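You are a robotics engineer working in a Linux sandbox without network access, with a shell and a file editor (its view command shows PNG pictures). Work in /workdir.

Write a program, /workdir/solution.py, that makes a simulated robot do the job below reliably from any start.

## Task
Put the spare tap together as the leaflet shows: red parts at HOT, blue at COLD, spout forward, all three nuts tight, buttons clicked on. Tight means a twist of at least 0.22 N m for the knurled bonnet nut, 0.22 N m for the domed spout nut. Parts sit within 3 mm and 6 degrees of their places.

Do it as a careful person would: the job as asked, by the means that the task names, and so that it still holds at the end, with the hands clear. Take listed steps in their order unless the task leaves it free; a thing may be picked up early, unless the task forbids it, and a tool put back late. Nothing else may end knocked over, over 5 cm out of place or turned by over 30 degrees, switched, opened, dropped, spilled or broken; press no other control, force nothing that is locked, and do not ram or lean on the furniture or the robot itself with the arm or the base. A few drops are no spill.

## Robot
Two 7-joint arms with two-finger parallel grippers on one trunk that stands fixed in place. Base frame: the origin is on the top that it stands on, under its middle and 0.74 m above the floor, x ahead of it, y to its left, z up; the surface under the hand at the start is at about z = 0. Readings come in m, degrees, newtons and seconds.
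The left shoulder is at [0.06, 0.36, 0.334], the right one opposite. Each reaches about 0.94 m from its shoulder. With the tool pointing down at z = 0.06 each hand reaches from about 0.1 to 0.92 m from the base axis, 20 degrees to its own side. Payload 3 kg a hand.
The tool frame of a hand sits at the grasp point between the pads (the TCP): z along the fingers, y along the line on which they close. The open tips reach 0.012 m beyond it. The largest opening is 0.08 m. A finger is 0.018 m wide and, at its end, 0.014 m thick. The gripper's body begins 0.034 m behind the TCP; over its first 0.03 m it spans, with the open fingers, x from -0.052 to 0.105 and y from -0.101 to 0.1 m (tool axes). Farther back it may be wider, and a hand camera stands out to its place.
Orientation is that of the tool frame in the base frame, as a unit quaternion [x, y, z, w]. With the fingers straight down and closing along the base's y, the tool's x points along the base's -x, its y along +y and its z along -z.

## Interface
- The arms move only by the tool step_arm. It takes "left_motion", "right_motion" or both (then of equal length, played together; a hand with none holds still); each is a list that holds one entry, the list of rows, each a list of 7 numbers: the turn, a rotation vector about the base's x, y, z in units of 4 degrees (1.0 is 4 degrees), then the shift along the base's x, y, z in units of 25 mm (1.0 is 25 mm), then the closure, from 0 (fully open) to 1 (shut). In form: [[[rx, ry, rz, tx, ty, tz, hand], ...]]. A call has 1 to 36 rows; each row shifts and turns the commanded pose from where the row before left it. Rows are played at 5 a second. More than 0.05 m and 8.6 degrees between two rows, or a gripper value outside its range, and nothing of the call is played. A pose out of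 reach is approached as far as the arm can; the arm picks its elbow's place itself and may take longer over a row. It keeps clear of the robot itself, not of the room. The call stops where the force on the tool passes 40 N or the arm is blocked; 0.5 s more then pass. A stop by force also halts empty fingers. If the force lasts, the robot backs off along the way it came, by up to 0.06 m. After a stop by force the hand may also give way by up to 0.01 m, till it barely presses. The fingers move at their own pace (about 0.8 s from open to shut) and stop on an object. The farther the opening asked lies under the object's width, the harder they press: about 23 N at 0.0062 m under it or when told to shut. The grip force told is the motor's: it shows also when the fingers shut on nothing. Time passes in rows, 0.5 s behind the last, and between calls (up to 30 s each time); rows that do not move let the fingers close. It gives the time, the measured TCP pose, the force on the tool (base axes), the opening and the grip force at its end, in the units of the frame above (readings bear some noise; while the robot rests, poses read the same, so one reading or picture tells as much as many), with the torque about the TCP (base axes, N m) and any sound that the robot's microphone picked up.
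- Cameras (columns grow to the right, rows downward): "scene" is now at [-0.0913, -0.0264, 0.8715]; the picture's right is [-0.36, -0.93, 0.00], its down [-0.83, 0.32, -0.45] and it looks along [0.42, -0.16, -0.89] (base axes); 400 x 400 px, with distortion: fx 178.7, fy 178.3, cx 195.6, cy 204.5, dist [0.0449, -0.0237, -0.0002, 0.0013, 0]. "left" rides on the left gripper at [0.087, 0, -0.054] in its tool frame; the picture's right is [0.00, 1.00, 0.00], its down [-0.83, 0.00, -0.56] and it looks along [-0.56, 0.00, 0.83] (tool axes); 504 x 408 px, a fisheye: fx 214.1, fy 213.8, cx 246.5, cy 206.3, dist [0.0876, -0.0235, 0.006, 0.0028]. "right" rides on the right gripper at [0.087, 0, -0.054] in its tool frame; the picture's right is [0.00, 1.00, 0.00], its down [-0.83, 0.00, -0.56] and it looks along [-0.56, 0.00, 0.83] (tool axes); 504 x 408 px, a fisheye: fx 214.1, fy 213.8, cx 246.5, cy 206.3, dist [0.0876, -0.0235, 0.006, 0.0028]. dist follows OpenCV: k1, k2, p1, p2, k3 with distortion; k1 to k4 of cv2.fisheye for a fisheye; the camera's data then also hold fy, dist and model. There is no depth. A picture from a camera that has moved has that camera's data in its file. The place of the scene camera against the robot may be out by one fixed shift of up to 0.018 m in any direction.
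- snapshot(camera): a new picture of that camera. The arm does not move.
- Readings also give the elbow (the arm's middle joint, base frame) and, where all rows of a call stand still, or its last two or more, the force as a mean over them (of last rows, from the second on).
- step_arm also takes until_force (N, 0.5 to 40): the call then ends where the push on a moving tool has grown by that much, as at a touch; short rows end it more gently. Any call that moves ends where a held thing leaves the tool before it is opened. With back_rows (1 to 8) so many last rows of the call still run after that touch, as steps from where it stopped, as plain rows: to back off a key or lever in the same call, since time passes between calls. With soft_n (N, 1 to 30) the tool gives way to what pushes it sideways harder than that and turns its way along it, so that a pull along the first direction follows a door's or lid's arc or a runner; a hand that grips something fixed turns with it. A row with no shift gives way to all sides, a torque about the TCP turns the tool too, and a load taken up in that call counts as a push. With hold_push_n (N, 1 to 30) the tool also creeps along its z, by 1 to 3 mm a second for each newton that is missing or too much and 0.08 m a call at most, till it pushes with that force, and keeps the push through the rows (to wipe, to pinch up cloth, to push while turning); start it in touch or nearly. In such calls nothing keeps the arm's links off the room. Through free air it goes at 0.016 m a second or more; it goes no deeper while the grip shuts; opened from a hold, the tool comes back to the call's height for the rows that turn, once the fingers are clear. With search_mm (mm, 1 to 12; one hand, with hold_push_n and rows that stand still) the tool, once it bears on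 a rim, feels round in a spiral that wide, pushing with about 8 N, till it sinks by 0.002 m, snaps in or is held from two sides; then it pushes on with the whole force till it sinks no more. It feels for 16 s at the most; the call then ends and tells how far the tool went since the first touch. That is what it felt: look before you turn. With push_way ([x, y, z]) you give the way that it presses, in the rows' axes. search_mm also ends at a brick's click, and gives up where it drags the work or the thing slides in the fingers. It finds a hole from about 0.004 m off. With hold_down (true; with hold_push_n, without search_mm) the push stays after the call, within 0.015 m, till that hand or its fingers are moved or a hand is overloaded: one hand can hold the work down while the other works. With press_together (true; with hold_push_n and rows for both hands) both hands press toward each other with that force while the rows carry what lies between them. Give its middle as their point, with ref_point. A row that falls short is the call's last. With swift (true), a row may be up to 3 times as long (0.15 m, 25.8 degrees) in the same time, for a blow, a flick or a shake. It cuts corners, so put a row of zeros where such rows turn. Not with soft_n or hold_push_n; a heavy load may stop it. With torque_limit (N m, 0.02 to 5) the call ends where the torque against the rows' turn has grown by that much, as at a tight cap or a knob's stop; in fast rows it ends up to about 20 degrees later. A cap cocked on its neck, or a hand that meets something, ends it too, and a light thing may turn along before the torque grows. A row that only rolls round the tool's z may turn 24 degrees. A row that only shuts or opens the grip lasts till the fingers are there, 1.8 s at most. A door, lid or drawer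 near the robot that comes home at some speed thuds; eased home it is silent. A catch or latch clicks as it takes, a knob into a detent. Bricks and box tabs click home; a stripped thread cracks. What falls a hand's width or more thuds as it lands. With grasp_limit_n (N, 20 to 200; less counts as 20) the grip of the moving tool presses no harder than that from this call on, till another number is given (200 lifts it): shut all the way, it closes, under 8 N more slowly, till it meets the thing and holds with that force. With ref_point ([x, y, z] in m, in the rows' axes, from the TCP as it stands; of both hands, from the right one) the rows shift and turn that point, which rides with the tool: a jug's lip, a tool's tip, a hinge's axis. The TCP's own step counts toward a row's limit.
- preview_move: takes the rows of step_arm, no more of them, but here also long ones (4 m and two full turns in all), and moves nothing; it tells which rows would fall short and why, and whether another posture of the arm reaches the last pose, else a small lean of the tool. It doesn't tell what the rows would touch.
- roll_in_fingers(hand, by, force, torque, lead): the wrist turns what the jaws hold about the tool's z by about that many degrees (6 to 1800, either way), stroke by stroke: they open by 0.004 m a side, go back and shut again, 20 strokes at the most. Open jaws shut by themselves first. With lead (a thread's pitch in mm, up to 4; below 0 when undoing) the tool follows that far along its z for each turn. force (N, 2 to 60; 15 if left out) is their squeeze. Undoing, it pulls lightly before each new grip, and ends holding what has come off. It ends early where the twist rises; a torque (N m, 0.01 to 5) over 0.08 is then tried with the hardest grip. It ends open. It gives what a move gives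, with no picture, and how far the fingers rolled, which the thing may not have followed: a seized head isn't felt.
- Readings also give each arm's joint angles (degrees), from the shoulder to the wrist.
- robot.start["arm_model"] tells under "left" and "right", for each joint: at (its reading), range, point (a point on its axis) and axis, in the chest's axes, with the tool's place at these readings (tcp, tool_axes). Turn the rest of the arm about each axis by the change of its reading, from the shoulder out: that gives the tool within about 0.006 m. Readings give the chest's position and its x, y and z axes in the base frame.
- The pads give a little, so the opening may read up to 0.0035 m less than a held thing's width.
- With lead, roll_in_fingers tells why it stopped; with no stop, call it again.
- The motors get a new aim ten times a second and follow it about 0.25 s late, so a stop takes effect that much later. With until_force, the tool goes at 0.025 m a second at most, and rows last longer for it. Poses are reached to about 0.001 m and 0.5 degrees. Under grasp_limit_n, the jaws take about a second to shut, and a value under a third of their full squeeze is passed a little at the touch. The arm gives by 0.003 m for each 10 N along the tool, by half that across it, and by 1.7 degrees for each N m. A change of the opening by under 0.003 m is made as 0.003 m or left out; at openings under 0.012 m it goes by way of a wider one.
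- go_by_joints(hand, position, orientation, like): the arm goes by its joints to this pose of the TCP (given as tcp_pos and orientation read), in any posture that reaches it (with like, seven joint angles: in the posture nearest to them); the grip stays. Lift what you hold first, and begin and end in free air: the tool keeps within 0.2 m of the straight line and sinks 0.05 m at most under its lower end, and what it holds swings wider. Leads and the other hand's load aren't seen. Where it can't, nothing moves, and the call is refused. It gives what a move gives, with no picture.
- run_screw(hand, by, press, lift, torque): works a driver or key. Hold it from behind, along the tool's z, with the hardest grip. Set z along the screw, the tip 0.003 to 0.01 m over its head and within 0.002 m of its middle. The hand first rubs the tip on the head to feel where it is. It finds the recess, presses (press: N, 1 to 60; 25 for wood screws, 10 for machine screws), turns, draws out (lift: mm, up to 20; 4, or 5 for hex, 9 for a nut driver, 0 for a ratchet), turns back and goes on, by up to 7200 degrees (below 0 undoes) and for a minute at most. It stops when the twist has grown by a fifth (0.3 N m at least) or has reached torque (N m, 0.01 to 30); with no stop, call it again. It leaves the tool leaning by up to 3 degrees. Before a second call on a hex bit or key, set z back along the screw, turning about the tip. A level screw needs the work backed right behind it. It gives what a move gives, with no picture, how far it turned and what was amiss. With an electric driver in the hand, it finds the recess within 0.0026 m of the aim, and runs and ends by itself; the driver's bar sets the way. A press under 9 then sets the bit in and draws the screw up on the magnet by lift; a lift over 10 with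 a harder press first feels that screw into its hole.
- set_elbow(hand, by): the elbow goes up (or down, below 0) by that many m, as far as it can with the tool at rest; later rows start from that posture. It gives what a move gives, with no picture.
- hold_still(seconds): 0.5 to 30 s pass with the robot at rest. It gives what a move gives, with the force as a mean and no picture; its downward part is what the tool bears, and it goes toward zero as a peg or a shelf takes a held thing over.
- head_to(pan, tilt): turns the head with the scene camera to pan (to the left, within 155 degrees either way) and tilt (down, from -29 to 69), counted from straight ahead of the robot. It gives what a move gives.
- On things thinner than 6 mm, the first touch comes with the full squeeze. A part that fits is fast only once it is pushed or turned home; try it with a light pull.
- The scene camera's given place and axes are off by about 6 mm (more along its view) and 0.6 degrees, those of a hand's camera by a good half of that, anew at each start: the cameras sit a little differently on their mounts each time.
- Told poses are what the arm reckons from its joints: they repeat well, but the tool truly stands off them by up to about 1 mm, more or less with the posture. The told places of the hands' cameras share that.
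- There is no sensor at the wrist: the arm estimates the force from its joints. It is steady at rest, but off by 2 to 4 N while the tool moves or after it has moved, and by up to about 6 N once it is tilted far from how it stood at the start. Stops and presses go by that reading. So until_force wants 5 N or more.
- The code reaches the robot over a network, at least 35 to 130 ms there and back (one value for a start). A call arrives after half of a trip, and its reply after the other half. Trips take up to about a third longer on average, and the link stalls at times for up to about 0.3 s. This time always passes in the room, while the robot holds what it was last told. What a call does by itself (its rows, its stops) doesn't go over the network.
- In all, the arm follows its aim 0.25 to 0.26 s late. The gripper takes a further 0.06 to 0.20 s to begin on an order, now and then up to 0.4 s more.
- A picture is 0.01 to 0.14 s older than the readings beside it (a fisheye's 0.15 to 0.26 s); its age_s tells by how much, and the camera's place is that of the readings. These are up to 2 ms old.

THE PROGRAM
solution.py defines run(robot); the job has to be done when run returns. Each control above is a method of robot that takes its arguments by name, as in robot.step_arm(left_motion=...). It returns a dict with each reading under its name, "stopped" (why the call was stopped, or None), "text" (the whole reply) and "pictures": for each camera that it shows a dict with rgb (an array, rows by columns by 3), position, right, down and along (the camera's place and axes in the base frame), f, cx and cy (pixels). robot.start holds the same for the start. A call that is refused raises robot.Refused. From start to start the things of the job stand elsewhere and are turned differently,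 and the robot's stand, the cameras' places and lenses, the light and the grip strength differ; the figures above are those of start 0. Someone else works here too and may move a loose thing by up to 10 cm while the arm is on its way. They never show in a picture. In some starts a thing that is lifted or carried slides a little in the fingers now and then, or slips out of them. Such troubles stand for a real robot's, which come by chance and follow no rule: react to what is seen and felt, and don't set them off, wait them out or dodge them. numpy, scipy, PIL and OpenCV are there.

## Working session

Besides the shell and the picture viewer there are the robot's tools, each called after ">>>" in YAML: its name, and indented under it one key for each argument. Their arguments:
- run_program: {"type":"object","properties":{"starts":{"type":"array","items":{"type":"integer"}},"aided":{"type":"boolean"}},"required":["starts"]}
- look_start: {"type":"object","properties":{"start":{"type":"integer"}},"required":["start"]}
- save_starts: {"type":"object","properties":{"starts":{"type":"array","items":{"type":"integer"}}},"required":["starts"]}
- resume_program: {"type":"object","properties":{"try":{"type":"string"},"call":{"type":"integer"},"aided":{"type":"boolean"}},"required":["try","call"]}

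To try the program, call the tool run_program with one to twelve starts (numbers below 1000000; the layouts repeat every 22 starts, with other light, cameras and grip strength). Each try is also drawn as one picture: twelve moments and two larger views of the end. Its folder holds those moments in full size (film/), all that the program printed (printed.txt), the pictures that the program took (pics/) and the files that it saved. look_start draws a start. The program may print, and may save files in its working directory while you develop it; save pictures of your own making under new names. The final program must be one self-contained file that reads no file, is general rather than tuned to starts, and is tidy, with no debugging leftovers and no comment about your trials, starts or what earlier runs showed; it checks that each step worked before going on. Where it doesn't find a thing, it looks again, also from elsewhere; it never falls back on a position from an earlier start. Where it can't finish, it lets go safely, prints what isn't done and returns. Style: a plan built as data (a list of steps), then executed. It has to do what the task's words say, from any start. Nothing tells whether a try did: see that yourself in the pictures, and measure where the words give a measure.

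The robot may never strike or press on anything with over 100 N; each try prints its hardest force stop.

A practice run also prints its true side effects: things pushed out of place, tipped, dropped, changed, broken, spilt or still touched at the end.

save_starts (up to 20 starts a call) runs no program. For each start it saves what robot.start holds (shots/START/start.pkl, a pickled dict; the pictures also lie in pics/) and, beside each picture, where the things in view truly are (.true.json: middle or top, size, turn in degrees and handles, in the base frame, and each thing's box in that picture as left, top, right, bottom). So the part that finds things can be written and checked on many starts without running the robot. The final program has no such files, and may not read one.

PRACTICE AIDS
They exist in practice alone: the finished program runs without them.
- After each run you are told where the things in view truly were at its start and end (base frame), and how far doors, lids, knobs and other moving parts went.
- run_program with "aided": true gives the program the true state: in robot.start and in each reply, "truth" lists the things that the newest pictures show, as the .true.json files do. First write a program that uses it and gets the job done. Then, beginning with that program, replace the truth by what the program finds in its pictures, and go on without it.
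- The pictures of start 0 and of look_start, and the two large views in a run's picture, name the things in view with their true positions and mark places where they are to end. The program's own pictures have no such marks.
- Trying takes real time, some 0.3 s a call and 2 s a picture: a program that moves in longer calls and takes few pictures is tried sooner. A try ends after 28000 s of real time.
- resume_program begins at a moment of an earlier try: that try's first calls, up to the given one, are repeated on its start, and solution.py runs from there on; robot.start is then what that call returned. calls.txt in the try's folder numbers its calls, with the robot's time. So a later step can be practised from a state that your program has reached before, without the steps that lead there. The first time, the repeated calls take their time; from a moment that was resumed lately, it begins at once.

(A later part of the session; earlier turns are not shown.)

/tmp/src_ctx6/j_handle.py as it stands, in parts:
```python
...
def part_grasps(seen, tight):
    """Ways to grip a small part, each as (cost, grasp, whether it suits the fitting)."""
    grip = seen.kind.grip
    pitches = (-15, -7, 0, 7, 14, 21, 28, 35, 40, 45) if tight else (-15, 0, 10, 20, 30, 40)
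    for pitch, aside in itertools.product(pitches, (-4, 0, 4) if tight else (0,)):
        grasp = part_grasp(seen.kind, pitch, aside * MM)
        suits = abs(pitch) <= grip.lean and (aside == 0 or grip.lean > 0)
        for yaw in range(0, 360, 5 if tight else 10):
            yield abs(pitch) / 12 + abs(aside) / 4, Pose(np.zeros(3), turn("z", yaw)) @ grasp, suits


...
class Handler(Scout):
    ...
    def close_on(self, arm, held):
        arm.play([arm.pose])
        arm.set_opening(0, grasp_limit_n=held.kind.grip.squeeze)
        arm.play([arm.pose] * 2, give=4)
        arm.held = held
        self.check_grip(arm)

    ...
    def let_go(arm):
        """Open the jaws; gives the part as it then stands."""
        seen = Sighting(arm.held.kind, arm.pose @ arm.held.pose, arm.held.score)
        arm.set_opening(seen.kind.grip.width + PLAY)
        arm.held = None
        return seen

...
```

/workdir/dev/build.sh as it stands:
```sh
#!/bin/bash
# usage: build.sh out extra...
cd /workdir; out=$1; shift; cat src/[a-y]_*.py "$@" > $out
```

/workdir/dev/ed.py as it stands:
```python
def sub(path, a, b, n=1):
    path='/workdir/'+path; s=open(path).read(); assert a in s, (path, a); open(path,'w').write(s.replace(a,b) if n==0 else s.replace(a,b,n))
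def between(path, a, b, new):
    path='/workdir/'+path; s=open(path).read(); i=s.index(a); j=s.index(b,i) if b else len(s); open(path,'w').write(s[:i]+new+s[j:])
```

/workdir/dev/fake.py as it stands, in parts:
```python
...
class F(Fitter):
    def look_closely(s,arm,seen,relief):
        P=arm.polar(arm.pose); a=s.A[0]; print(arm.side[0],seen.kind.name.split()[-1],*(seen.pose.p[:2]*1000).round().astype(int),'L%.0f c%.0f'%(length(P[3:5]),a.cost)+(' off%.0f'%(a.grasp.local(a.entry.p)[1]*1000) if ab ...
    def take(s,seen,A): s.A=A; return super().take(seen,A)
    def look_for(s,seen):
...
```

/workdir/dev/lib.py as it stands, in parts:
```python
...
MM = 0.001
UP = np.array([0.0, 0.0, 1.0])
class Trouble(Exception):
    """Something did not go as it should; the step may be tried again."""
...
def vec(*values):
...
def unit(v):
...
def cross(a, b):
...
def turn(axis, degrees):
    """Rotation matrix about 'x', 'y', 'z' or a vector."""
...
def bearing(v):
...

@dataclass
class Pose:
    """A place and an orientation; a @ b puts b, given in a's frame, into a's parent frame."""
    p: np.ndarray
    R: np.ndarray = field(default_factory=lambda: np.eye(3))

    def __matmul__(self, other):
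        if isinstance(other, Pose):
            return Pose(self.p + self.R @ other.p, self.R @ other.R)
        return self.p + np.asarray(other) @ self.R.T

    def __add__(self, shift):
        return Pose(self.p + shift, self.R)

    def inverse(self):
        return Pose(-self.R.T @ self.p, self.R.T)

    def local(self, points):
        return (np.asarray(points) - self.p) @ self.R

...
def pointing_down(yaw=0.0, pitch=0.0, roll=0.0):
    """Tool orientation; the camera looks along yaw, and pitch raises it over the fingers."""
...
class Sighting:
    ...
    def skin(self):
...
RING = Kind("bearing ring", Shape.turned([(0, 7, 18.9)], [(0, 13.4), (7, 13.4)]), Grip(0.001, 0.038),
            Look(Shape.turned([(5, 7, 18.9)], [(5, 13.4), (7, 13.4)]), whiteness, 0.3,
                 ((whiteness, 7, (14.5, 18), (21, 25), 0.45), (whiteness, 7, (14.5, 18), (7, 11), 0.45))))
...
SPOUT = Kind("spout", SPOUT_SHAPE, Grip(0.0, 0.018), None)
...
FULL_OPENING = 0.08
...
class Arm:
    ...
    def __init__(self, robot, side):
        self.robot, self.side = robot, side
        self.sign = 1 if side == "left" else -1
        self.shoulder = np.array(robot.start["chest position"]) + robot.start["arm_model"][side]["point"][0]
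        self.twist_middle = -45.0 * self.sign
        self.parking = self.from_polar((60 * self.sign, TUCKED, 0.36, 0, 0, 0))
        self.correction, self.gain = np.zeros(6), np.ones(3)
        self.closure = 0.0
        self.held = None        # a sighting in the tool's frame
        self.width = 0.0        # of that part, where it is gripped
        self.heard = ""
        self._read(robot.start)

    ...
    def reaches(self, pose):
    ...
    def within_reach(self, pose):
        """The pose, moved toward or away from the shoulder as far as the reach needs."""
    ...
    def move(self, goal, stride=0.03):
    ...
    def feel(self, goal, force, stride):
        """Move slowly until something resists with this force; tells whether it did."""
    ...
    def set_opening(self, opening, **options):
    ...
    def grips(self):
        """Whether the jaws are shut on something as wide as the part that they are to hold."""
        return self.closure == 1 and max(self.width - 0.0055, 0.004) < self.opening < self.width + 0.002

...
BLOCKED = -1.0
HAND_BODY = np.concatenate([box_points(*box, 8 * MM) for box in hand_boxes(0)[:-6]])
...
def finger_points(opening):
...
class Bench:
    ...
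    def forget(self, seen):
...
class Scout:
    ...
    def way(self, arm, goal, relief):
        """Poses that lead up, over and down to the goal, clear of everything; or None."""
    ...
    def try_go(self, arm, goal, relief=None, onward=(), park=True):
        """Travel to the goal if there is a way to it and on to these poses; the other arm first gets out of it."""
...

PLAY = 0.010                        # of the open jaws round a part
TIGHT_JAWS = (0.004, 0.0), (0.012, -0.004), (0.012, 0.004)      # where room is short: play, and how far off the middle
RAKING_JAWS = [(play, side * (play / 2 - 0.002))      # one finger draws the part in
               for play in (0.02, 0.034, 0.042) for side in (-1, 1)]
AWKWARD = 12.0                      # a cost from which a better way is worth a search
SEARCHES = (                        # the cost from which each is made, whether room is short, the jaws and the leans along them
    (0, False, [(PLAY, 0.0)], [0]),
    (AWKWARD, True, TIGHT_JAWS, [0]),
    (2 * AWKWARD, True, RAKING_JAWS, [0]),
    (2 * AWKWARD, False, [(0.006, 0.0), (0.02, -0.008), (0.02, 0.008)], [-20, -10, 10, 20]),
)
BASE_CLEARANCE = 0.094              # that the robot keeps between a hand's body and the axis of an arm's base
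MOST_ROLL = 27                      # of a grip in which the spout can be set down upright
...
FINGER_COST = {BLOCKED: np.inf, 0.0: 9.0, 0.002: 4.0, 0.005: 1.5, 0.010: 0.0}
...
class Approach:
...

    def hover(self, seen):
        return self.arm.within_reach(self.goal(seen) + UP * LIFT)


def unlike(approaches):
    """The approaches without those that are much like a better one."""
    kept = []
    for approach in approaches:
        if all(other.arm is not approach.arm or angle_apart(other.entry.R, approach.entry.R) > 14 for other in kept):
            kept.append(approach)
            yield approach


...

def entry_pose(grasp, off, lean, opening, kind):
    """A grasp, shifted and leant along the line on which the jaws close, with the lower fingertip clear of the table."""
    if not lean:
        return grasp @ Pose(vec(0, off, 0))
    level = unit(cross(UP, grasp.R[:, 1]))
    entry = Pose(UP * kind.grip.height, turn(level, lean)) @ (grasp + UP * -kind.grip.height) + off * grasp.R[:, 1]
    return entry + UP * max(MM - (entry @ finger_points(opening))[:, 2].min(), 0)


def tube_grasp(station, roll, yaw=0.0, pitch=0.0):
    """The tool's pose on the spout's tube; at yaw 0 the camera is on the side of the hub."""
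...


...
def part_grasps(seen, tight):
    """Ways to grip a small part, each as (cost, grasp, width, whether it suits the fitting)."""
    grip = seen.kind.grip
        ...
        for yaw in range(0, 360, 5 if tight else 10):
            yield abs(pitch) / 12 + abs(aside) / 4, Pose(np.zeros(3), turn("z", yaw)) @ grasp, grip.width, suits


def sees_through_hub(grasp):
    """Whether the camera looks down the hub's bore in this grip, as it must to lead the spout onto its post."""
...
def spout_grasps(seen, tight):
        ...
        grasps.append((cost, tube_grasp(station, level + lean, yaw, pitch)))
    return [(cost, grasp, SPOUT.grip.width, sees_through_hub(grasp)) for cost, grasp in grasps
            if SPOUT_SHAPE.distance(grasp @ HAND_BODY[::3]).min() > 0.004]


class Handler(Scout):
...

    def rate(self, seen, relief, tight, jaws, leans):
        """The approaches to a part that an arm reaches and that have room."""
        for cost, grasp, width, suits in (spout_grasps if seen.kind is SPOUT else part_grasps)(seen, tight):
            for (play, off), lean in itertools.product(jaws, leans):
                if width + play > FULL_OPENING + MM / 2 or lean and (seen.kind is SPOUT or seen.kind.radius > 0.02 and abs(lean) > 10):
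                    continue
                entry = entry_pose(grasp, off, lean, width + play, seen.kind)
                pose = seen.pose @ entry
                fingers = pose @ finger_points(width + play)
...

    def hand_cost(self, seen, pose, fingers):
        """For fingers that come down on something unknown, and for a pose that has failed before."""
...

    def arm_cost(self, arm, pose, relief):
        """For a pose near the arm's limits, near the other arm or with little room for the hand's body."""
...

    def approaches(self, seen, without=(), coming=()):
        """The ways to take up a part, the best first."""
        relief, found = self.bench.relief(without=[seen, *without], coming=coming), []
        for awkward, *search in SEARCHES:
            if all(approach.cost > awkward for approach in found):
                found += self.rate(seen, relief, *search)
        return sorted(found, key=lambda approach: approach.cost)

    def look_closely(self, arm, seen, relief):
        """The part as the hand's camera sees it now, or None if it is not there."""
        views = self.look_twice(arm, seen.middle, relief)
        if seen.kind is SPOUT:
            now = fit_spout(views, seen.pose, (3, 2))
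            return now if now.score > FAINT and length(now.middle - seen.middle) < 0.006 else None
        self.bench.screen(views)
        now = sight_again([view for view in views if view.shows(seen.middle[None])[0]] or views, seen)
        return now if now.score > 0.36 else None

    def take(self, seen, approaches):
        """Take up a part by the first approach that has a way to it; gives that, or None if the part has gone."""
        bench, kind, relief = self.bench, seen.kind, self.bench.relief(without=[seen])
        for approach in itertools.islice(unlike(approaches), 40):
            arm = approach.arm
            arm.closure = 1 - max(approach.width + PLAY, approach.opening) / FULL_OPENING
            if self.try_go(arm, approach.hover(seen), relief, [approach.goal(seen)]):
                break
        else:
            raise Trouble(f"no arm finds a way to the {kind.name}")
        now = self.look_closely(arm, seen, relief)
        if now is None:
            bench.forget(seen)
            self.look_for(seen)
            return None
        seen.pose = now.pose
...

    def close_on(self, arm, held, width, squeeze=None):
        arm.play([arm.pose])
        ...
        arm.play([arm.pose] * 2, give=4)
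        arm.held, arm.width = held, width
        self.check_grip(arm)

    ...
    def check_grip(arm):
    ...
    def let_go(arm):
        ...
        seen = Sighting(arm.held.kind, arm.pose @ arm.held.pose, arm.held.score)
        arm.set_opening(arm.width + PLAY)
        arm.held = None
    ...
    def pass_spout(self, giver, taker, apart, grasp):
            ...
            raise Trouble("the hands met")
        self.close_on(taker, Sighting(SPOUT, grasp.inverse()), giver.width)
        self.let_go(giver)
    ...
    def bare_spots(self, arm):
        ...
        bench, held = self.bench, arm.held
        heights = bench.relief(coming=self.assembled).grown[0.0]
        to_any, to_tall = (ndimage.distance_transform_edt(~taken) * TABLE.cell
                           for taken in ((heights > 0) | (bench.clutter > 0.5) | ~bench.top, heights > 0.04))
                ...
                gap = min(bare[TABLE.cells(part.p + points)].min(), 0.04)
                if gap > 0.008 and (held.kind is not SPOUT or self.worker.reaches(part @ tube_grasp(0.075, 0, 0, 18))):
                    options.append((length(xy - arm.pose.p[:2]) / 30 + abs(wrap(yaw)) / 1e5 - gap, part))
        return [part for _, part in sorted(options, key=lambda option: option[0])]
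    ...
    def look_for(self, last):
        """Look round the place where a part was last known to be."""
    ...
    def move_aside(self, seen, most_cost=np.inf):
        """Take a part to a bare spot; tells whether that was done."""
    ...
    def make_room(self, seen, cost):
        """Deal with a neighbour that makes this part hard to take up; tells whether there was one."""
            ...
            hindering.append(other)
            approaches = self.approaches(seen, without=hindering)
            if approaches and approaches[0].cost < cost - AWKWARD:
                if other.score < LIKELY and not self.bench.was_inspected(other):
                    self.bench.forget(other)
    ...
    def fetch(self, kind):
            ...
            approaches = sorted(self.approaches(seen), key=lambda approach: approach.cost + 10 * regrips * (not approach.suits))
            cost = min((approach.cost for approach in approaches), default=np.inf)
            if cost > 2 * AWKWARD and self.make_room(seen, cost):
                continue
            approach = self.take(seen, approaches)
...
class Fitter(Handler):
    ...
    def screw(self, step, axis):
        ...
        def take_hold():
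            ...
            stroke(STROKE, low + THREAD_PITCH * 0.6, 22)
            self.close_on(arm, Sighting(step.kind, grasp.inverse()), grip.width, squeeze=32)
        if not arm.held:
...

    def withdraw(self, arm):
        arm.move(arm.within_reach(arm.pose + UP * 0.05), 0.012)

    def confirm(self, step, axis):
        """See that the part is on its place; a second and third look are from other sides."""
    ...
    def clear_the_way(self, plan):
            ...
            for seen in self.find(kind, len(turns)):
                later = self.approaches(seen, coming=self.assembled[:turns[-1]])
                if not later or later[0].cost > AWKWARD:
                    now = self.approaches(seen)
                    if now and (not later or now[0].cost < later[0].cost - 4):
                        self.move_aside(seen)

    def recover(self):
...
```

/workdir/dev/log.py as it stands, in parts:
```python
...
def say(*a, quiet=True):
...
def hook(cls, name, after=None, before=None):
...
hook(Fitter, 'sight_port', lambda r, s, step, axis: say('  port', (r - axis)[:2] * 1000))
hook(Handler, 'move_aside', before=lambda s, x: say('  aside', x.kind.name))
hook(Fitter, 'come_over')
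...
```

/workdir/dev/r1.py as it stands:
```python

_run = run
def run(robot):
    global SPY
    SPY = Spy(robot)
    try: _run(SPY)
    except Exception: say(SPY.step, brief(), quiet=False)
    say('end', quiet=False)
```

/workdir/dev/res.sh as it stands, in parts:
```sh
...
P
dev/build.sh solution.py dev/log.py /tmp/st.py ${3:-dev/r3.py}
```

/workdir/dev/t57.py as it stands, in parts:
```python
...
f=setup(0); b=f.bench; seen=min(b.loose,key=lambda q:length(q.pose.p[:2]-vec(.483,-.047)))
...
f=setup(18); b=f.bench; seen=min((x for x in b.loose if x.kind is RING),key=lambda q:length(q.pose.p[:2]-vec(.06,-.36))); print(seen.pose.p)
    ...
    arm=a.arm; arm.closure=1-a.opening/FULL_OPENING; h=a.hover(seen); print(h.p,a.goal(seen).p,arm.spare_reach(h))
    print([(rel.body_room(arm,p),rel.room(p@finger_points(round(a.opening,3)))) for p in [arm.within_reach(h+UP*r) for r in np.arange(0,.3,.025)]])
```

```bash
cd /workdir; export OMP_NUM_THREADS=1 OPENBLAS_NUM_THREADS=1; PYTHONPATH=dev python - <<'E'
from ed import *
sub('src/j_handle.py','for play in (0.02, 0.034, 0.042) for','for play in (0.02, 0.034, 0.042, 0.06) for')
sub('src/j_handle.py','''(0.02, 0.008)], [-20, -10, 10, 20]),''','''(0.02, 0.008)], [-1, -0.5, 0.5, 1]),''')
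sub('src/j_handle.py','''SEARCHES = (                        # the cost from which each is made, whether room is short, the jaws and the leans along them
''','''SEARCHES = (    # the cost from which each is made, whether room is short, the jaws, and leans as shares of the most
''')
between('src/j_handle.py','def entry_pose(','def tube_grasp(','''def most_lean(kind):
    """Along the line on which the jaws close, so that the upper fingertip still catches the part."""
    share = (kind.height - 0.0045) / (kind.grip.width + 0.018)
    return 0.0 if kind is SPOUT or share < 0.1 else float(np.degrees(min(share, 0.35)))


def entry_pose(kind, grasp, off, lean, opening):
    """A grasp, shifted and leant along the line on which the jaws close, with the lower fingertip clear of the table."""
    if not lean:
        return grasp @ Pose(vec(0, off, 0))
    level = unit(cross(UP, grasp.R[:, 1]))
    entry = Pose(UP * kind.grip.height, turn(level, lean)) @ (grasp + UP * -kind.grip.height) + off * grasp.R[:, 1]
    tips = entry @ (vec(0.009, opening / 2 + 0.014, 0.012) * [(1, 1, 1), (1, -1, 1), (-1, 1, 1), (-1, -1, 1)])
    return entry + UP * max(MM - tips[:, 2].min(), -0.004)


''')
sub('src/j_handle.py','''        for cost, grasp, width, suits in (spout_grasps if seen.kind is SPOUT else part_grasps)(seen, tight):
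            for (play, off), lean in itertools.product(jaws, leans):
                if width + play > FULL_OPENING + MM / 2 or lean and (seen.kind is SPOUT or seen.kind.radius > 0.02 and abs(lean) > 10):
                    continue
                entry = entry_pose(grasp, off, lean, width + play, seen.kind)
''','''        leans = {share * most_lean(seen.kind) for share in leans}
        jaws = [(play, off) for play, off in jaws if seen.kind.grip.width + play < FULL_OPENING + MM]
        for cost, grasp, width, suits in (spout_grasps if seen.kind is SPOUT else part_grasps)(seen, tight):
            for (play, off), lean in itertools.product(jaws, leans):
                entry = entry_pose(seen.kind, grasp, off, lean, width + play)
''')
sub('dev/t57.py',"""    print([(rel""","""    print(f.way(arm,h,rel) is not None,[(rel""")
E
dev/build.sh dev/lib.py; cd dev; time python t57.py
```

```text
[ 0.44 -0.2   0.  ] [ 0.48 -0.05  0.  ] knob [0.47 0.01 0.  ]
[]
[('r', 64, 45, 7, 28, 0, 0), ('r', 65, -135, 7, -28, 0, 0), ('l', 66, -135, 7, -28, 0, 0), ('l', 67, 45, 7, 28, 0, 0)]
[('r', 1, -50, 0, 0, 0, 0), ('r', 1, 120, 10, 0, 0, 0), ('r', 2, 130, 20, 0, 0, 0), ('r', 2, 10, 0, 0, 0, 0), ('r', 2, -50, 15, 0, 0, 0)]
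[ 0.17 -0.36  0.  ]
[]
real	0m29.383s
user	0m29.167s
sys	0m0.144s
```

```bash
cd /workdir; export OMP_NUM_THREADS=1 OPENBLAS_NUM_THREADS=1; PYTHONPATH=dev python - <<'E'
from ed import *
J='src/j_handle.py'
between(J,'PLAY = 0.010 ','BASE_CLEARANCE','''PLAY = 0.010                        # of the open jaws round a part
TIGHT_JAWS = (0.004, 0.0), (0.012, -0.004), (0.012, 0.004)      # where room is short: play, and how far off the middle
RAKING_JAWS = (0.02, -0.008), (0.02, 0.008), (0.034, -0.015), (0.034, 0.015)      # one finger draws the part in
AWKWARD = 12.0                      # a cost from which a better way is worth a search
''')
between(J,'@dataclass\nclass Approach','    def hover(self, seen):','''@dataclass
class Approach:
    """A way to come down to a part: the tool's pose in the part's frame, and the jaws' opening.

    To take the part up, grasp is that pose once the jaws have shut, and suits tells whether it can be fitted so.
    To shove it along the table, the tool goes on by the vector shove.
    """
    cost: float
    arm: Arm
    entry: Pose
    opening: float
    grasp: Pose = None
    suits: bool = False
    shove: np.ndarray = None

    def goal(self, seen):
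        return seen.pose @ self.entry

''')
between(J,'def most_lean(','def tube_grasp(','''def shoving_poses(kind, way):
    """Poses of the open hand with one fingertip low behind an upright part, or in a ring's hole."""
    behind = 0 * way if kind is RING else -unit(way) * (kind.radius + 0.012)
    for yaw, side, pitch in itertools.product(range(0, 360, 15 if kind is RING else 90), (-1, 1), (-15, 0, 15, 30, 45)):
        R = pointing_down(bearing(way) + yaw, pitch)
        yield Pose(behind + UP * 0.002 - R @ vec(-0.009 * np.sign(pitch), side * (FULL_OPENING / 2 + 0.007), 0.012), R)


''')
sub(J,'each as (cost, grasp, width, whether it suits the fitting)','each as (cost, grasp, whether it suits the fitting)')
sub(J,'@ grasp, grip.width, suits','@ grasp, suits')
sub(J,'(cost, grasp, SPOUT.grip.width, sees_through_hub(grasp))','(cost, grasp, sees_through_hub(grasp))')
between(J,'    def rate(self, seen, relief, tight, jaws, leans):','    def hand_cost','''    def rate(self, seen, relief, tight=False, jaws=((PLAY, 0.0),)):
        """The approaches to a part that an arm reaches and that have room."""
        width = seen.kind.grip.width
        for cost, grasp, suits in (spout_grasps if seen.kind is SPOUT else part_grasps)(seen, tight):
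            for play, off in jaws:
                entry = grasp @ Pose(vec(0, off, 0))
                pose = seen.pose @ entry
                fingers = pose @ finger_points(width + play)
                room = FINGER_COST[relief.room(fingers)]
                if room == np.inf or off and relief.room(seen.skin[::7] + off * pose.R[:, 1] + UP * 0.004) == BLOCKED:
                    continue
                total = cost + room + 3 * tight + abs(off) / 0.001 + self.hand_cost(seen, pose, fingers)
                for arm in self.arms:
                    fits = suits and arm is self.worker and abs(off) < 0.005
                    extra = self.arm_cost(arm, pose, relief) + 6 * (not fits)
                    if extra < np.inf:
                        yield Approach(total + extra, arm, entry, width + play, grasp, fits)

''')
between(J,'    def approaches(self, seen','    def look_closely','''    def approaches(self, seen, without=(), coming=()):
        """The ways to take up a part, the best first."""
        relief = self.bench.relief(without=[seen, *without], coming=coming)
        found = list(self.rate(seen, relief))
        for jaws, awkward in ((TIGHT_JAWS, AWKWARD), (RAKING_JAWS, 2 * AWKWARD)):
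            if least_cost(found) > awkward:
                found += self.rate(seen, relief, True, jaws)
        return sorted(found, key=lambda approach: approach.cost)

    def shoves(self, seen):
        """The ways to shove a small part to where the fixed things leave room to take it up, the best first."""
        bench, found = self.bench, []
        fixed, others, everything = (bench.relief(without=things) for things in (bench.loose, [seen], []))
        for heading, distance in itertools.product(range(0, 360, 15), (0.025, 0.045, 0.07)):
            way = turn("z", heading) @ vec(distance, 0, 0)
            shifts = np.linspace(0, way, 6)
            if others.room(np.concatenate(seen.skin[::7] + shifts[1:, None] + UP * 0.004)) == BLOCKED:
                continue
            then = least_cost(self.rate(Sighting(seen.kind, seen.pose + way), fixed))
            for entry in shoving_poses(seen.kind, way) if then < np.inf else ():
                pose = entry + seen.pose.p
                fingers = pose @ finger_points(FULL_OPENING)
                room = FINGER_COST[others.room(np.concatenate(fingers + shifts[:, None]))]
                if room == np.inf or seen.kind is not RING and BLOCKED in (everything.room(fingers), everything.room(pose @ HAND_BODY)):
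                    continue
                for arm in self.arms:
                    cost = max(self.arm_cost(arm, pose + shift, others) for shift in shifts[::5])
                    cost += then + room + distance / 0.02 + self.hand_cost(seen, pose, fingers)
                    if cost < np.inf:
                        found.append(Approach(cost, arm, entry, FULL_OPENING, shove=way + unit(way) * 0.004))
        return sorted(found, key=lambda approach: approach.cost)

''')
sub(J,'''def unlike(approaches):''','''def least_cost(approaches):
    return min((approach.cost for approach in approaches), default=np.inf)


def unlike(approaches):''')
between(J,'    def take(self, seen, approaches):','    def close_on','''    def come_down(self, seen, approaches):
        """Bring a hand down to a part by the first approach that has a way; gives that, or None if the part has gone."""
        bench, kind, relief = self.bench, seen.kind, self.bench.relief(without=[seen])
        for approach in itertools.islice(unlike(approaches), 40):
            arm = approach.arm
            arm.closure = 1 - max(kind.grip.width + PLAY, approach.opening) / FULL_OPENING
            if self.try_go(arm, approach.hover(seen), relief, [approach.goal(seen)]):
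                break
        else:
            raise Trouble(f"no arm finds a way to the {kind.name}")
        now = self.look_closely(arm, seen, relief)
        if now is None:
            bench.forget(seen)
            self.look_for(seen)
            return None
        seen.pose = now.pose
        goal = approach.goal(seen)
        arm.closure = 1 - approach.opening / FULL_OPENING
        arm.move(approach.hover(seen))
        if arm.feel(goal, 8, 4 * MM) and arm.pose.p[2] > goal.p[2] + 0.002:
            bench.snags.append(goal)
            raise Trouble(f"the hand met something over the {kind.name}")
        bench.forget(seen)
        return approach

    def take(self, seen, approaches):
        """Take up a part; gives the approach by which that was done, or None if the part has gone."""
        approach = self.come_down(seen, approaches)
        if approach:
            arm = approach.arm
            short = arm.pose.R.T @ (approach.goal(seen).p - arm.pose.p)
            self.close_on(arm, Sighting(seen.kind, approach.grasp.inverse() + short))
            arm.move(arm.pose + UP * 0.004)
            arm.move(approach.hover(seen), 0.012)
            self.check_grip(arm)
        return approach

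    def shove(self, seen, most_cost):
        """Shove a part out of a tight place; tells whether there was a way to."""
        shoves = [approach for approach in self.shoves(seen) if approach.cost < most_cost] if seen.kind is not SPOUT else []
        approach = shoves and self.come_down(seen, shoves)
        if approach:
            arm = approach.arm
            arm.feel(arm.pose + approach.shove, 12, 4 * MM)
            arm.move(arm.pose + unit(approach.shove) * -0.002)
            self.withdraw(arm)
            self.look_for(Sighting(seen.kind, seen.pose + approach.shove))
        return bool(shoves)

    @staticmethod
    def withdraw(arm):
        arm.move(arm.within_reach(arm.pose + UP * 0.05), 0.012)

''')
sub(J,'''    def close_on(self, arm, held, width, squeeze=None):''','''    def close_on(self, arm, held, squeeze=None):''')
sub(J,'arm.held, arm.width = held, width','arm.held = held')
sub(J,'arm.set_opening(arm.width + PLAY)','arm.set_opening(seen.kind.grip.width + PLAY)')
sub(J,'Sighting(SPOUT, grasp.inverse()), giver.width)','Sighting(SPOUT, grasp.inverse()))')
sub(J,'''            cost = min((approach.cost for approach in approaches), default=np.inf)
            if cost > 2 * AWKWARD and self.make_room(seen, cost):
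''','''            cost = least_cost(approaches)
            if cost > 2 * AWKWARD and (self.shove(seen, cost - 4) or self.make_room(seen, cost)):
''')
sub(J,'''            approaches = self.approaches(seen, without=hindering)
            if approaches and approaches[0].cost < cost - AWKWARD:
''','''            if least_cost(self.approaches(seen, without=hindering)) < cost - AWKWARD:
''')
sub(J,'''                if gap > 0.008 and (held.kind is not SPOUT or self.worker.reaches(part @ tube_grasp(0.075, 0, 0, 18))):
''','''                if gap > 0.008 and (held.kind is not SPOUT or self.arm_cost(self.worker, part @ tube_grasp(0.075, 0, 0, 18), relief) < 4):
''')
sub(J,'''        heights = bench.relief(coming=self.assembled).grown[0.0]
''','''        relief = bench.relief(coming=self.assembled)
        heights = relief.grown[0.0]
''')
G='src/g_arm.py'
sub(G,'''        self.width = 0.0        # of that part, where it is gripped
''','')
sub(G,'''        return self.closure == 1 and max(self.width - 0.0055, 0.004) < self.opening < self.width + 0.002''','''        width = self.held.kind.grip.width
        return self.closure == 1 and max(width - 0.0055, 0.004) < self.opening < width + 0.002''')
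K='src/k_fit.py'
sub(K,'''    def withdraw(self, arm):
        arm.move(arm.within_reach(arm.pose + UP * 0.05), 0.012)

''','')
sub(K,'grasp.inverse()), grip.width, squeeze=32)','grasp.inverse()), squeeze=32)')
sub(K,'approach.width','SPOUT.grip.width',0)
sub(K,'''                later = self.approaches(seen, coming=self.assembled[:turns[-1]])
                if not later or later[0].cost > AWKWARD:
                    now = self.approaches(seen)
                    if now and (not later or now[0].cost < later[0].cost - 4):
                        self.move_aside(seen)
''','''                later = least_cost(self.approaches(seen, coming=self.assembled[:turns[-1]]))
                if later > AWKWARD:
                    self.move_aside(seen, min(later - 4, 2 * AWKWARD))
''')
sub('dev/fake.py',"""    def take(s,seen,A): s.A=A; return super().take(seen,A)""","""    def come_down(s,seen,A): s.A=A; return super().come_down(seen,A)""")
between('dev/fake.py',"(' off%.0f'%(a.grasp",",end=';') if a.cost>8","(' SHOVE%s'%(a.shove[:2]*1000).round() if a.shove is not None else ' off%.0f'%(a.grasp.local(a.entry.p)[1]*1000) if abs(a.grasp.local(a.entry.p)[1])>.001 else '')")
E
grep -n "\.width" src/[g-m]*.py | grep -v "grip.width"; dev/build.sh dev/lib.py; cd dev; (python fake.py 0 2 7 > /tmp/f1.txt 2>&1 &  python fake.py 14 17 18 > /tmp/f2.txt 2>&1; wait); cat /tmp/f1.txt /tmp/f2.txt | cut -c1-600 | head -30
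```

```text
START 0: ||r seat 483 -47 L0 c48 SHOVE[28. -8.];r seat 511 -55 L15 c22 off4;|||||||||||r spout 237 -549 L21 c11;||||| 47s
START 2: ||||||||r knob 608 101 L7 c25 off4;|||r diverter 255 -302 L30 c9;||r spout 266 -558 L28 c13;||l ring 170 -306 L45 c25 off8;||| 153s
START 7: |r seat 345 -151 L15 c9;||||||||||||r spout 192 -308 L32 c12; pass 180 115 147; pass 150 40 -3;||||| 41s
START 14: r ring 198 -343 L45 c13;||r seat 623 -15 L0 c34 off-8;|||||Trouble: the hand has no room for the knob at HOT.
|||||||swing30;|||| 87s
START 17: MISSING blue button;||||||||||MISSING blue button;|||r spout 311 -281 L27 c16;||l ring 107 -237 L22 c13;|l nut 576 111 L0 c30 off-8;|| 69s
START 18: r diverter 489 -344 L14 c12;|||||||||||||r spout 240 -367 L6 c9;||r ring 173 -362 L45 c40 SHOVE[42. 24.];r ring 215 -338 L35 c18;||| 44s
```

```bash
cd /workdir; PYTHONPATH=dev python - <<'E'
from ed import *
sub('dev/log.py',"hook(Handler, 'move_aside', before=lambda s, x: say('  aside', x.kind.name))","hook(Handler, 'come_down', lambda r, s, seen, A: r and (r.cost > 8 or not r.suits) and say('  c%.0f' % r.cost, 'SHOVE' * (r.shove is not None), 'unsuited' * (not r.suits)))")
E
dev/build.sh solution.py dev/log.py dev/r1.py; python -c "import solution"
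```

```text
(no output)
```

>>> run_program:
  starts: [0,18,14,17,2,9]
  aided: true

```text
start 0: the program ran to its end; ended at 1201 s after 909 calls; force stops 0; side effects: none; picture: runs/042_start0/film.png
truly, at the start (base frame, m): rubber valve seat middle [0.482, -0.047, 0.006], turned -71.0 degrees; red cartridge middle [0.293, 0.118, 0.03], turned 88.0 degrees; acrylic knob middle [0.337, -0.109, 0.016], turned 72.0 degrees; rubber valve seat middle [0.202, -0.261, 0.006], turned -80.0 degrees; blue cartridge middle [0.215, -0.056, 0.03], turned -138.0 degrees; acrylic knob middle [0.472, 0.009, 0.016], turned -86.0 degrees; spray diverter middle [0.31, 0.028, 0.017], turned 42.0 degrees; nylon bearing ring middle [0.333, -0.32, 0.004], turned -1.0 degrees; nylon bearing ring middle [0.274, -0.253, 0.004], turned -93.0 degrees; swivel spout middle [0.271, -0.47, 0.026], turned 159.0 degrees; knurled bonnet nut middle [0.137, 0.041, 0.008], turned 160.0 degrees; red index button middle [0.346, -0.222, 0.005], turned -19.0 degrees; knurled bonnet nut middle [0.39, 0.072, 0.008], turned 140.0 degrees; blue index button middle [0.285, -0.308, 0.005], turned -122.0 degrees; domed spout nut middle [0.508, 0.1, 0.013], turned -67.0 degrees; spout rest middle [0.324, -0.441, 0.023], turned -95.0 degrees
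truly, at the end (base frame, m): rubber valve seat middle [0.44, -0.302, 0.042], turned -29.0 degrees; red cartridge middle [0.44, -0.097, 0.078], turned 58.0 degrees; acrylic knob middle [0.441, -0.302, 0.086], turned 13.0 degrees; rubber valve seat middle [0.44, -0.097, 0.042], turned -68.0 degrees; blue cartridge middle [0.441, -0.302, 0.078], turned 162.0 degrees; acrylic knob middle [0.44, -0.097, 0.086], turned -106.0 degrees; spray diverter middle [0.44, -0.2, 0.097], turned 12.0 degrees; nylon bearing ring middle [0.441, -0.2, 0.092], turned 15.0 degrees; nylon bearing ring middle [0.44, -0.2, 0.054], turned -61.0 degrees; swivel spout middle [0.36, -0.197, 0.094], turned -93.0 degrees; red index button middle [0.44, -0.097, 0.107], turned 31.0 degrees; knurled bonnet nut middle [0.44, -0.302, 0.06], turned 177.0 degrees; blue index button middle [0.441, -0.302, 0.107], turned -112.0 degrees; domed spout nut middle [0.44, -0.2, 0.109], turned 30.0 degrees; can opener shell middle [0.31, 0.558, 0.054], turned -90.0 degrees; large drive gear middle [0.395, 0.76, 0.009], turned -90.0 degrees
Trouble: the spout does not show on its post.
Trouble: the spout does not show on its post.
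Trouble: the spout does not show on its post.
Trouble: the spout does not show on its post.
Trouble: the spout does not show on its post.
Trouble: the spout does not show on its post.
Not done: spout facing forward.
[909 1201s] end

start 18: the program ran to its end; ended at 1428 s after 984 calls; force stops 0; side effects: none; picture: runs/042_start18/film.png
truly, at the start (base frame, m): rubber valve seat middle [0.278, -0.308, 0.006], turned -13.0 degrees; red cartridge middle [0.355, -0.183, 0.03], turned 156.0 degrees; acrylic knob middle [0.344, -0.025, 0.016], turned -88.0 degrees; rubber valve seat middle [0.14, -0.154, 0.006], turned 135.0 degrees; blue cartridge middle [0.143, 0.028, 0.03], turned -38.0 degrees; acrylic knob middle [0.341, 0.107, 0.016], turned -140.0 degrees; spray diverter middle [0.49, -0.343, 0.017], turned 16.0 degrees; nylon bearing ring middle [0.256, -0.202, 0.004], turned 125.0 degrees; nylon bearing ring middle [0.173, -0.362, 0.004], turned 154.0 degrees; swivel spout middle [0.324, -0.376, 0.024], turned 84.0 degrees; knurled bonnet nut middle [0.123, 0.112, 0.008], turned 109.0 degrees; red index button middle [0.32, -0.251, 0.005], turned -48.0 degrees; knurled bonnet nut middle [0.198, 0.077, 0.008], turned 111.0 degrees; blue index button middle [0.317, -0.303, 0.005], turned 170.0 degrees; domed spout nut middle [0.415, 0.117, 0.013], turned 177.0 degrees; tap leaflet middle [0.629, -0.2, 0.133], turned -90.0 degrees
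truly, at the end (base frame, m): rubber valve seat middle [0.44, -0.098, 0.042], turned 18.0 degrees; red cartridge middle [0.44, -0.098, 0.078], turned 176.0 degrees; acrylic knob middle [0.441, -0.301, 0.086], turned -128.0 degrees; blue cartridge middle [0.44, -0.301, 0.078], turned -127.0 degrees; acrylic knob middle [0.441, -0.098, 0.086], turned -160.0 degrees; spray diverter middle [0.44, -0.199, 0.097], turned 63.0 degrees; nylon bearing ring middle [0.44, -0.2, 0.054], turned 131.0 degrees; swivel spout middle [0.36, -0.196, 0.094], turned -93.0 degrees; knurled bonnet nut middle [0.44, -0.302, 0.06], turned 145.0 degrees; red index button middle [0.44, -0.098, 0.107], turned -9.0 degrees; knurled bonnet nut middle [0.44, -0.098, 0.06], turned -175.0 degrees; blue index button middle [0.44, -0.301, 0.107], turned 171.0 degrees; domed spout nut middle [0.44, -0.2, 0.109], turned -97.0 degrees; can opener shell middle [0.31, 0.558, 0.054], turned -90.0 degrees; shaft holder middle [0.31, 0.805, 0.01], turned -90.0 degrees; large drive gear middle [0.395, 0.76, 0.009], turned -90.0 degrees
Trouble: the hand met something over the spout.
Trouble: the spout does not show on its post.
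Trouble: the spout does not show on its post.
Trouble: the spout does not show on its post.
Trouble: the spout does not show on its post.
Trouble: the spout does not show on its post.
Trouble: the spout does not show on its post.
Not done: spout facing forward.
[984 1428s] end

start 14: the program ran to its end; ended at 1403 s after 928 calls; force stops 1, the hardest at 40 N; side effects: none; picture: runs/042_start14/film.png
truly, at the start (base frame, m): rubber valve seat middle [0.623, -0.014, 0.006], turned -40.0 degrees; red cartridge middle [0.492, -0.211, 0.03], turned 74.0 degrees; acrylic knob middle [0.06, -0.171, 0.016], turned -80.0 degrees; rubber valve seat middle [0.255, -0.436, 0.006], turned 92.0 degrees; blue cartridge middle [0.329, -0.28, 0.03], turned 168.0 degrees; acrylic knob middle [0.437, -0.082, 0.016], turned -107.0 degrees; spray diverter middle [0.445, 0.024, 0.017], turned 23.0 degrees; nylon bearing ring middle [0.198, -0.342, 0.004], turned 49.0 degrees; nylon bearing ring middle [0.33, -0.201, 0.004], turned -53.0 degrees; swivel spout middle [0.318, -0.575, 0.033], turned -34.0 degrees; knurled bonnet nut middle [0.247, -0.041, 0.008], turned -95.0 degrees; red index button middle [0.351, -0.411, 0.005], turned -176.0 degrees; knurled bonnet nut middle [0.323, -0.026, 0.008], turned -100.0 degrees; blue index button middle [0.263, -0.33, 0.005], turned 152.0 degrees; domed spout nut middle [0.355, -0.123, 0.013], turned -168.0 degrees; spout rest middle [0.371, -0.528, 0.023], turned -87.0 degrees
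truly, at the end (base frame, m): rubber valve seat middle [0.44, -0.402, 0.042], turned -66.0 degrees; red cartridge middle [0.441, -0.198, 0.078], turned 104.0 degrees; acrylic knob middle [0.44, -0.402, 0.086], turned -170.0 degrees; rubber valve seat middle [0.44, -0.198, 0.042], turned 174.0 degrees; blue cartridge middle [0.44, -0.402, 0.078], turned 168.0 degrees; acrylic knob middle [0.441, -0.198, 0.086], turned -117.0 degrees; spray diverter middle [0.44, -0.3, 0.097], turned -17.0 degrees; nylon bearing ring middle [0.44, -0.3, 0.054], turned 66.0 degrees; nylon bearing ring middle [0.441, -0.3, 0.092], turned -108.0 degrees; swivel spout middle [0.36, -0.296, 0.094], turned -93.0 degrees; knurled bonnet nut middle [0.44, -0.402, 0.06], turned -52.0 degrees; red index button middle [0.441, -0.198, 0.107], turned -146.0 degrees; knurled bonnet nut middle [0.44, -0.198, 0.06], turned -6.0 degrees; blue index button middle [0.44, -0.402, 0.107], turned 141.0 degrees; domed spout nut middle [0.44, -0.3, 0.109], turned 48.0 degrees; spout rest middle [0.371, -0.528, 0.023], turned -87.0 degrees
Trouble: the spout does not show on its post.
Trouble: the spout does not show on its post.
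Trouble: the spout does not show on its post.
Trouble: the spout does not show on its post.
Trouble: the spout does not show on its post.
Trouble: the spout does not show on its post.
Not done: spout facing forward.
[928 1403s] end

start 17: the program ran to its end; ended at 2785 s after 1907 calls; force stops 0; side effects: none; picture: runs/042_start17/film.png
truly, at the start (base frame, m): rubber valve seat middle [0.281, 0.051, 0.006], turned 156.0 degrees; acrylic knob middle [0.226, -0.197, 0.016], turned 94.0 degrees; rubber valve seat middle [0.506, 0.175, 0.006], turned -154.0 degrees; blue cartridge middle [0.214, 0.217, 0.03], turned 163.0 degrees; acrylic knob middle [0.375, 0.118, 0.016], turned 114.0 degrees; spray diverter middle [0.176, 0.096, 0.017], turned 128.0 degrees; nylon bearing ring middle [0.107, -0.237, 0.004], turned 3.0 degrees; nylon bearing ring middle [0.261, -0.099, 0.004], turned 76.0 degrees; swivel spout middle [0.278, -0.357, 0.032], turned -29.0 degrees; knurled bonnet nut middle [0.3, 0.165, 0.008], turned 50.0 degrees; red index button middle [0.306, -0.165, 0.005], turned -55.0 degrees; knurled bonnet nut middle [0.34, 0.039, 0.008], turned -114.0 degrees; blue index button middle [0.3, -0.269, 0.005], turned -175.0 degrees; domed spout nut middle [0.576, 0.112, 0.013], turned 1.0 degrees; tap leaflet middle [0.564, -0.156, 0.133], turned -87.0 degrees; can opener leaflet middle [0.579, 0.44, 0.133], turned -90.0 degrees
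truly, at the end (base frame, m): acrylic knob middle [0.39, -0.047, 0.086], turned 94.0 degrees; blue cartridge middle [0.39, -0.252, 0.078], turned 129.0 degrees; acrylic knob middle [0.39, -0.251, 0.086], turned 100.0 degrees; spray diverter middle [0.39, -0.15, 0.097], turned 99.0 degrees; nylon bearing ring middle [0.241, 0.084, 0.019], turned 87.0 degrees; nylon bearing ring middle [0.39, -0.15, 0.054], turned 76.0 degrees; swivel spout middle [0.309, -0.149, 0.091], turned -91.0 degrees; knurled bonnet nut middle [0.39, -0.048, 0.06], turned 138.0 degrees; red index button middle [0.39, -0.048, 0.107], turned -5.0 degrees; knurled bonnet nut middle [0.39, -0.252, 0.06], turned -11.0 degrees; domed spout nut middle [0.576, 0.112, 0.013], turned 1.0 degrees; can opener shell middle [0.26, 0.608, 0.054], turned -90.0 degrees; iron foot weight middle [0.4, 0.6, 0.016], turned 0.0 degrees; pump leaflet middle [0.579, -0.727, 0.133], turned -90.0 degrees; brass spacer middle [0.19, 0.41, 0.01], turned -90.0 degrees; percolator leaflet middle [0.579, -0.952, 0.523], turned -90.0 degrees
Trouble: the right arm was stopped: stopped in row 7 (right hand): the held thing left the tool; the commanded pose is now the measured one.
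Trouble: the right arm was stopped: stopped in row 24 (right hand): the held thing left the tool; the commanded pose is now the measured one.
Trouble: a bearing ring is nowhere to be seen.
Trouble: a bearing ring is nowhere to be seen.
Trouble: a bearing ring is nowhere to be seen.
Trouble: a bearing ring is nowhere to be seen.
Trouble: a bearing ring is nowhere to be seen.
Not done: bearing ring on the post.
Not done: domed nut on the post.
Not done: spout facing forward.
[1907 2785s] end

start 2: the program ran to its end; ended at 1291 s after 783 calls; force stops 1, the hardest at 40 N; side effects: none; picture: runs/042_start2/film.png
truly, at the start (base frame, m): rubber valve seat middle [0.435, 0.089, 0.006], turned 179.0 degrees; red cartridge middle [0.428, 0.002, 0.03], turned 25.0 degrees; acrylic knob middle [0.152, -0.006, 0.016], turned 55.0 degrees; rubber valve seat middle [0.331, 0.191, 0.006], turned 13.0 degrees; blue cartridge middle [0.174, -0.07, 0.03], turned -30.0 degrees; acrylic knob middle [0.608, 0.101, 0.016], turned -24.0 degrees; spray diverter middle [0.255, -0.301, 0.017], turned 78.0 degrees; nylon bearing ring middle [0.324, -0.172, 0.004], turned -116.0 degrees; nylon bearing ring middle [0.171, -0.305, 0.004], turned 154.0 degrees; swivel spout middle [0.276, -0.472, 0.026], turned 175.0 degrees; knurled bonnet nut middle [0.319, 0.134, 0.008], turned -137.0 degrees; red index button middle [0.344, -0.233, 0.005], turned 114.0 degrees; knurled bonnet nut middle [0.328, 0.059, 0.008], turned 29.0 degrees; blue index button middle [0.352, -0.346, 0.005], turned -154.0 degrees; domed spout nut middle [0.446, 0.154, 0.013], turned -159.0 degrees; tap leaflet middle [0.604, -0.191, 0.133], turned -95.0 degrees
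truly, at the end (base frame, m): rubber valve seat middle [0.439, -0.098, 0.042], turned 168.0 degrees; red cartridge middle [0.44, -0.098, 0.078], turned 15.0 degrees; acrylic knob middle [0.441, -0.098, 0.086], turned -5.0 degrees; rubber valve seat middle [0.44, -0.303, 0.042], turned -62.0 degrees; blue cartridge middle [0.44, -0.302, 0.078], turned -91.0 degrees; acrylic knob middle [0.441, -0.302, 0.086], turned -43.0 degrees; spray diverter middle [0.44, -0.2, 0.097], turned 147.0 degrees; nylon bearing ring middle [0.44, -0.2, 0.054], turned -106.0 degrees; nylon bearing ring middle [0.171, -0.305, 0.004], turned 154.0 degrees; swivel spout middle [0.359, -0.199, 0.091], turned -91.0 degrees; knurled bonnet nut middle [0.44, -0.098, 0.06], turned -132.0 degrees; red index button middle [0.44, -0.098, 0.107], turned 154.0 degrees; knurled bonnet nut middle [0.44, -0.302, 0.06], turned 134.0 degrees; blue index button middle [0.44, -0.302, 0.107], turned 146.0 degrees; domed spout nut middle [0.446, 0.154, 0.013], turned -159.0 degrees; can opener shell middle [0.31, 0.558, 0.054], turned -90.0 degrees
Trouble: the bonnet nut at COLD does not go in.
Trouble: no arm finds a way to the bearing ring.
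Trouble: no arm finds a way to the bearing ring.
Trouble: no arm finds a way to the bearing ring.
Trouble: no arm finds a way to the bearing ring.
Trouble: no arm finds a way to the bearing ring.
Trouble: no arm finds a way to the bearing ring.
Not done: bearing ring on the post.
Not done: domed nut on the post.
Not done: spout facing forward.
[783 1291s] end

start 9: the program ran to its end; ended at 1382 s after 977 calls; force stops 1, the hardest at 40 N; side effects: none; picture: runs/042_start9/film.png
truly, at the start (base frame, m): rubber valve seat middle [0.449, 0.056, 0.006], turned 38.0 degrees; red cartridge middle [0.161, 0.018, 0.03], turned 41.0 degrees; acrylic knob middle [0.396, -0.023, 0.016], turned 72.0 degrees; rubber valve seat middle [0.309, -0.184, 0.006], turned -160.0 degrees; blue cartridge middle [0.057, 0.066, 0.03], turned -18.0 degrees; acrylic knob middle [0.332, 0.13, 0.016], turned -125.0 degrees; spray diverter middle [0.143, -0.192, 0.017], turned 47.0 degrees; nylon bearing ring middle [0.06, -0.11, 0.004], turned 87.0 degrees; nylon bearing ring middle [0.089, -0.207, 0.004], turned 7.0 degrees; swivel spout middle [0.316, -0.44, 0.052], turned -98.0 degrees; knurled bonnet nut middle [0.328, 0.011, 0.008], turned 122.0 degrees; red index button middle [0.237, -0.323, 0.005], turned -25.0 degrees; knurled bonnet nut middle [0.261, 0.035, 0.008], turned -155.0 degrees; blue index button middle [0.23, -0.284, 0.005], turned -95.0 degrees; domed spout nut middle [0.303, -0.072, 0.013], turned -150.0 degrees; tap leaflet middle [0.563, -0.219, 0.133], turned -90.0 degrees
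truly, at the end (base frame, m): acrylic knob middle [0.391, -0.352, 0.086], turned 12.0 degrees; acrylic knob middle [0.39, -0.148, 0.086], turned -155.0 degrees; nylon bearing ring middle [0.391, -0.25, 0.092], turned -58.0 degrees; nylon bearing ring middle [0.39, -0.25, 0.054], turned -121.0 degrees; swivel spout middle [0.31, -0.247, 0.094], turned -92.0 degrees; knurled bonnet nut middle [0.39, -0.352, 0.06], turned 148.0 degrees; blue index button middle [0.391, -0.352, 0.107], turned -95.0 degrees; domed spout nut middle [0.39, -0.25, 0.109], turned -56.0 degrees; shaft holder middle [0.26, 0.755, 0.01], turned -90.0 degrees; large drive gear middle [0.345, 0.71, 0.009], turned -90.0 degrees; can opener shell middle [0.26, 0.508, 0.054], turned -90.0 degrees; spout rest middle [0.301, -0.457, 0.023], turned -115.0 degrees; iron foot weight middle [0.4, 0.5, 0.016], turned 0.0 degrees
Trouble: the spout does not show on its post.
Trouble: the spout does not show on its post.
Trouble: the spout does not show on its post.
Trouble: the spout does not show on its post.
Trouble: the spout does not show on its post.
Trouble: the spout does not show on its post.
Trouble: the spout does not show on its post.
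Not done: spout facing forward.
[977 1382s] end
```

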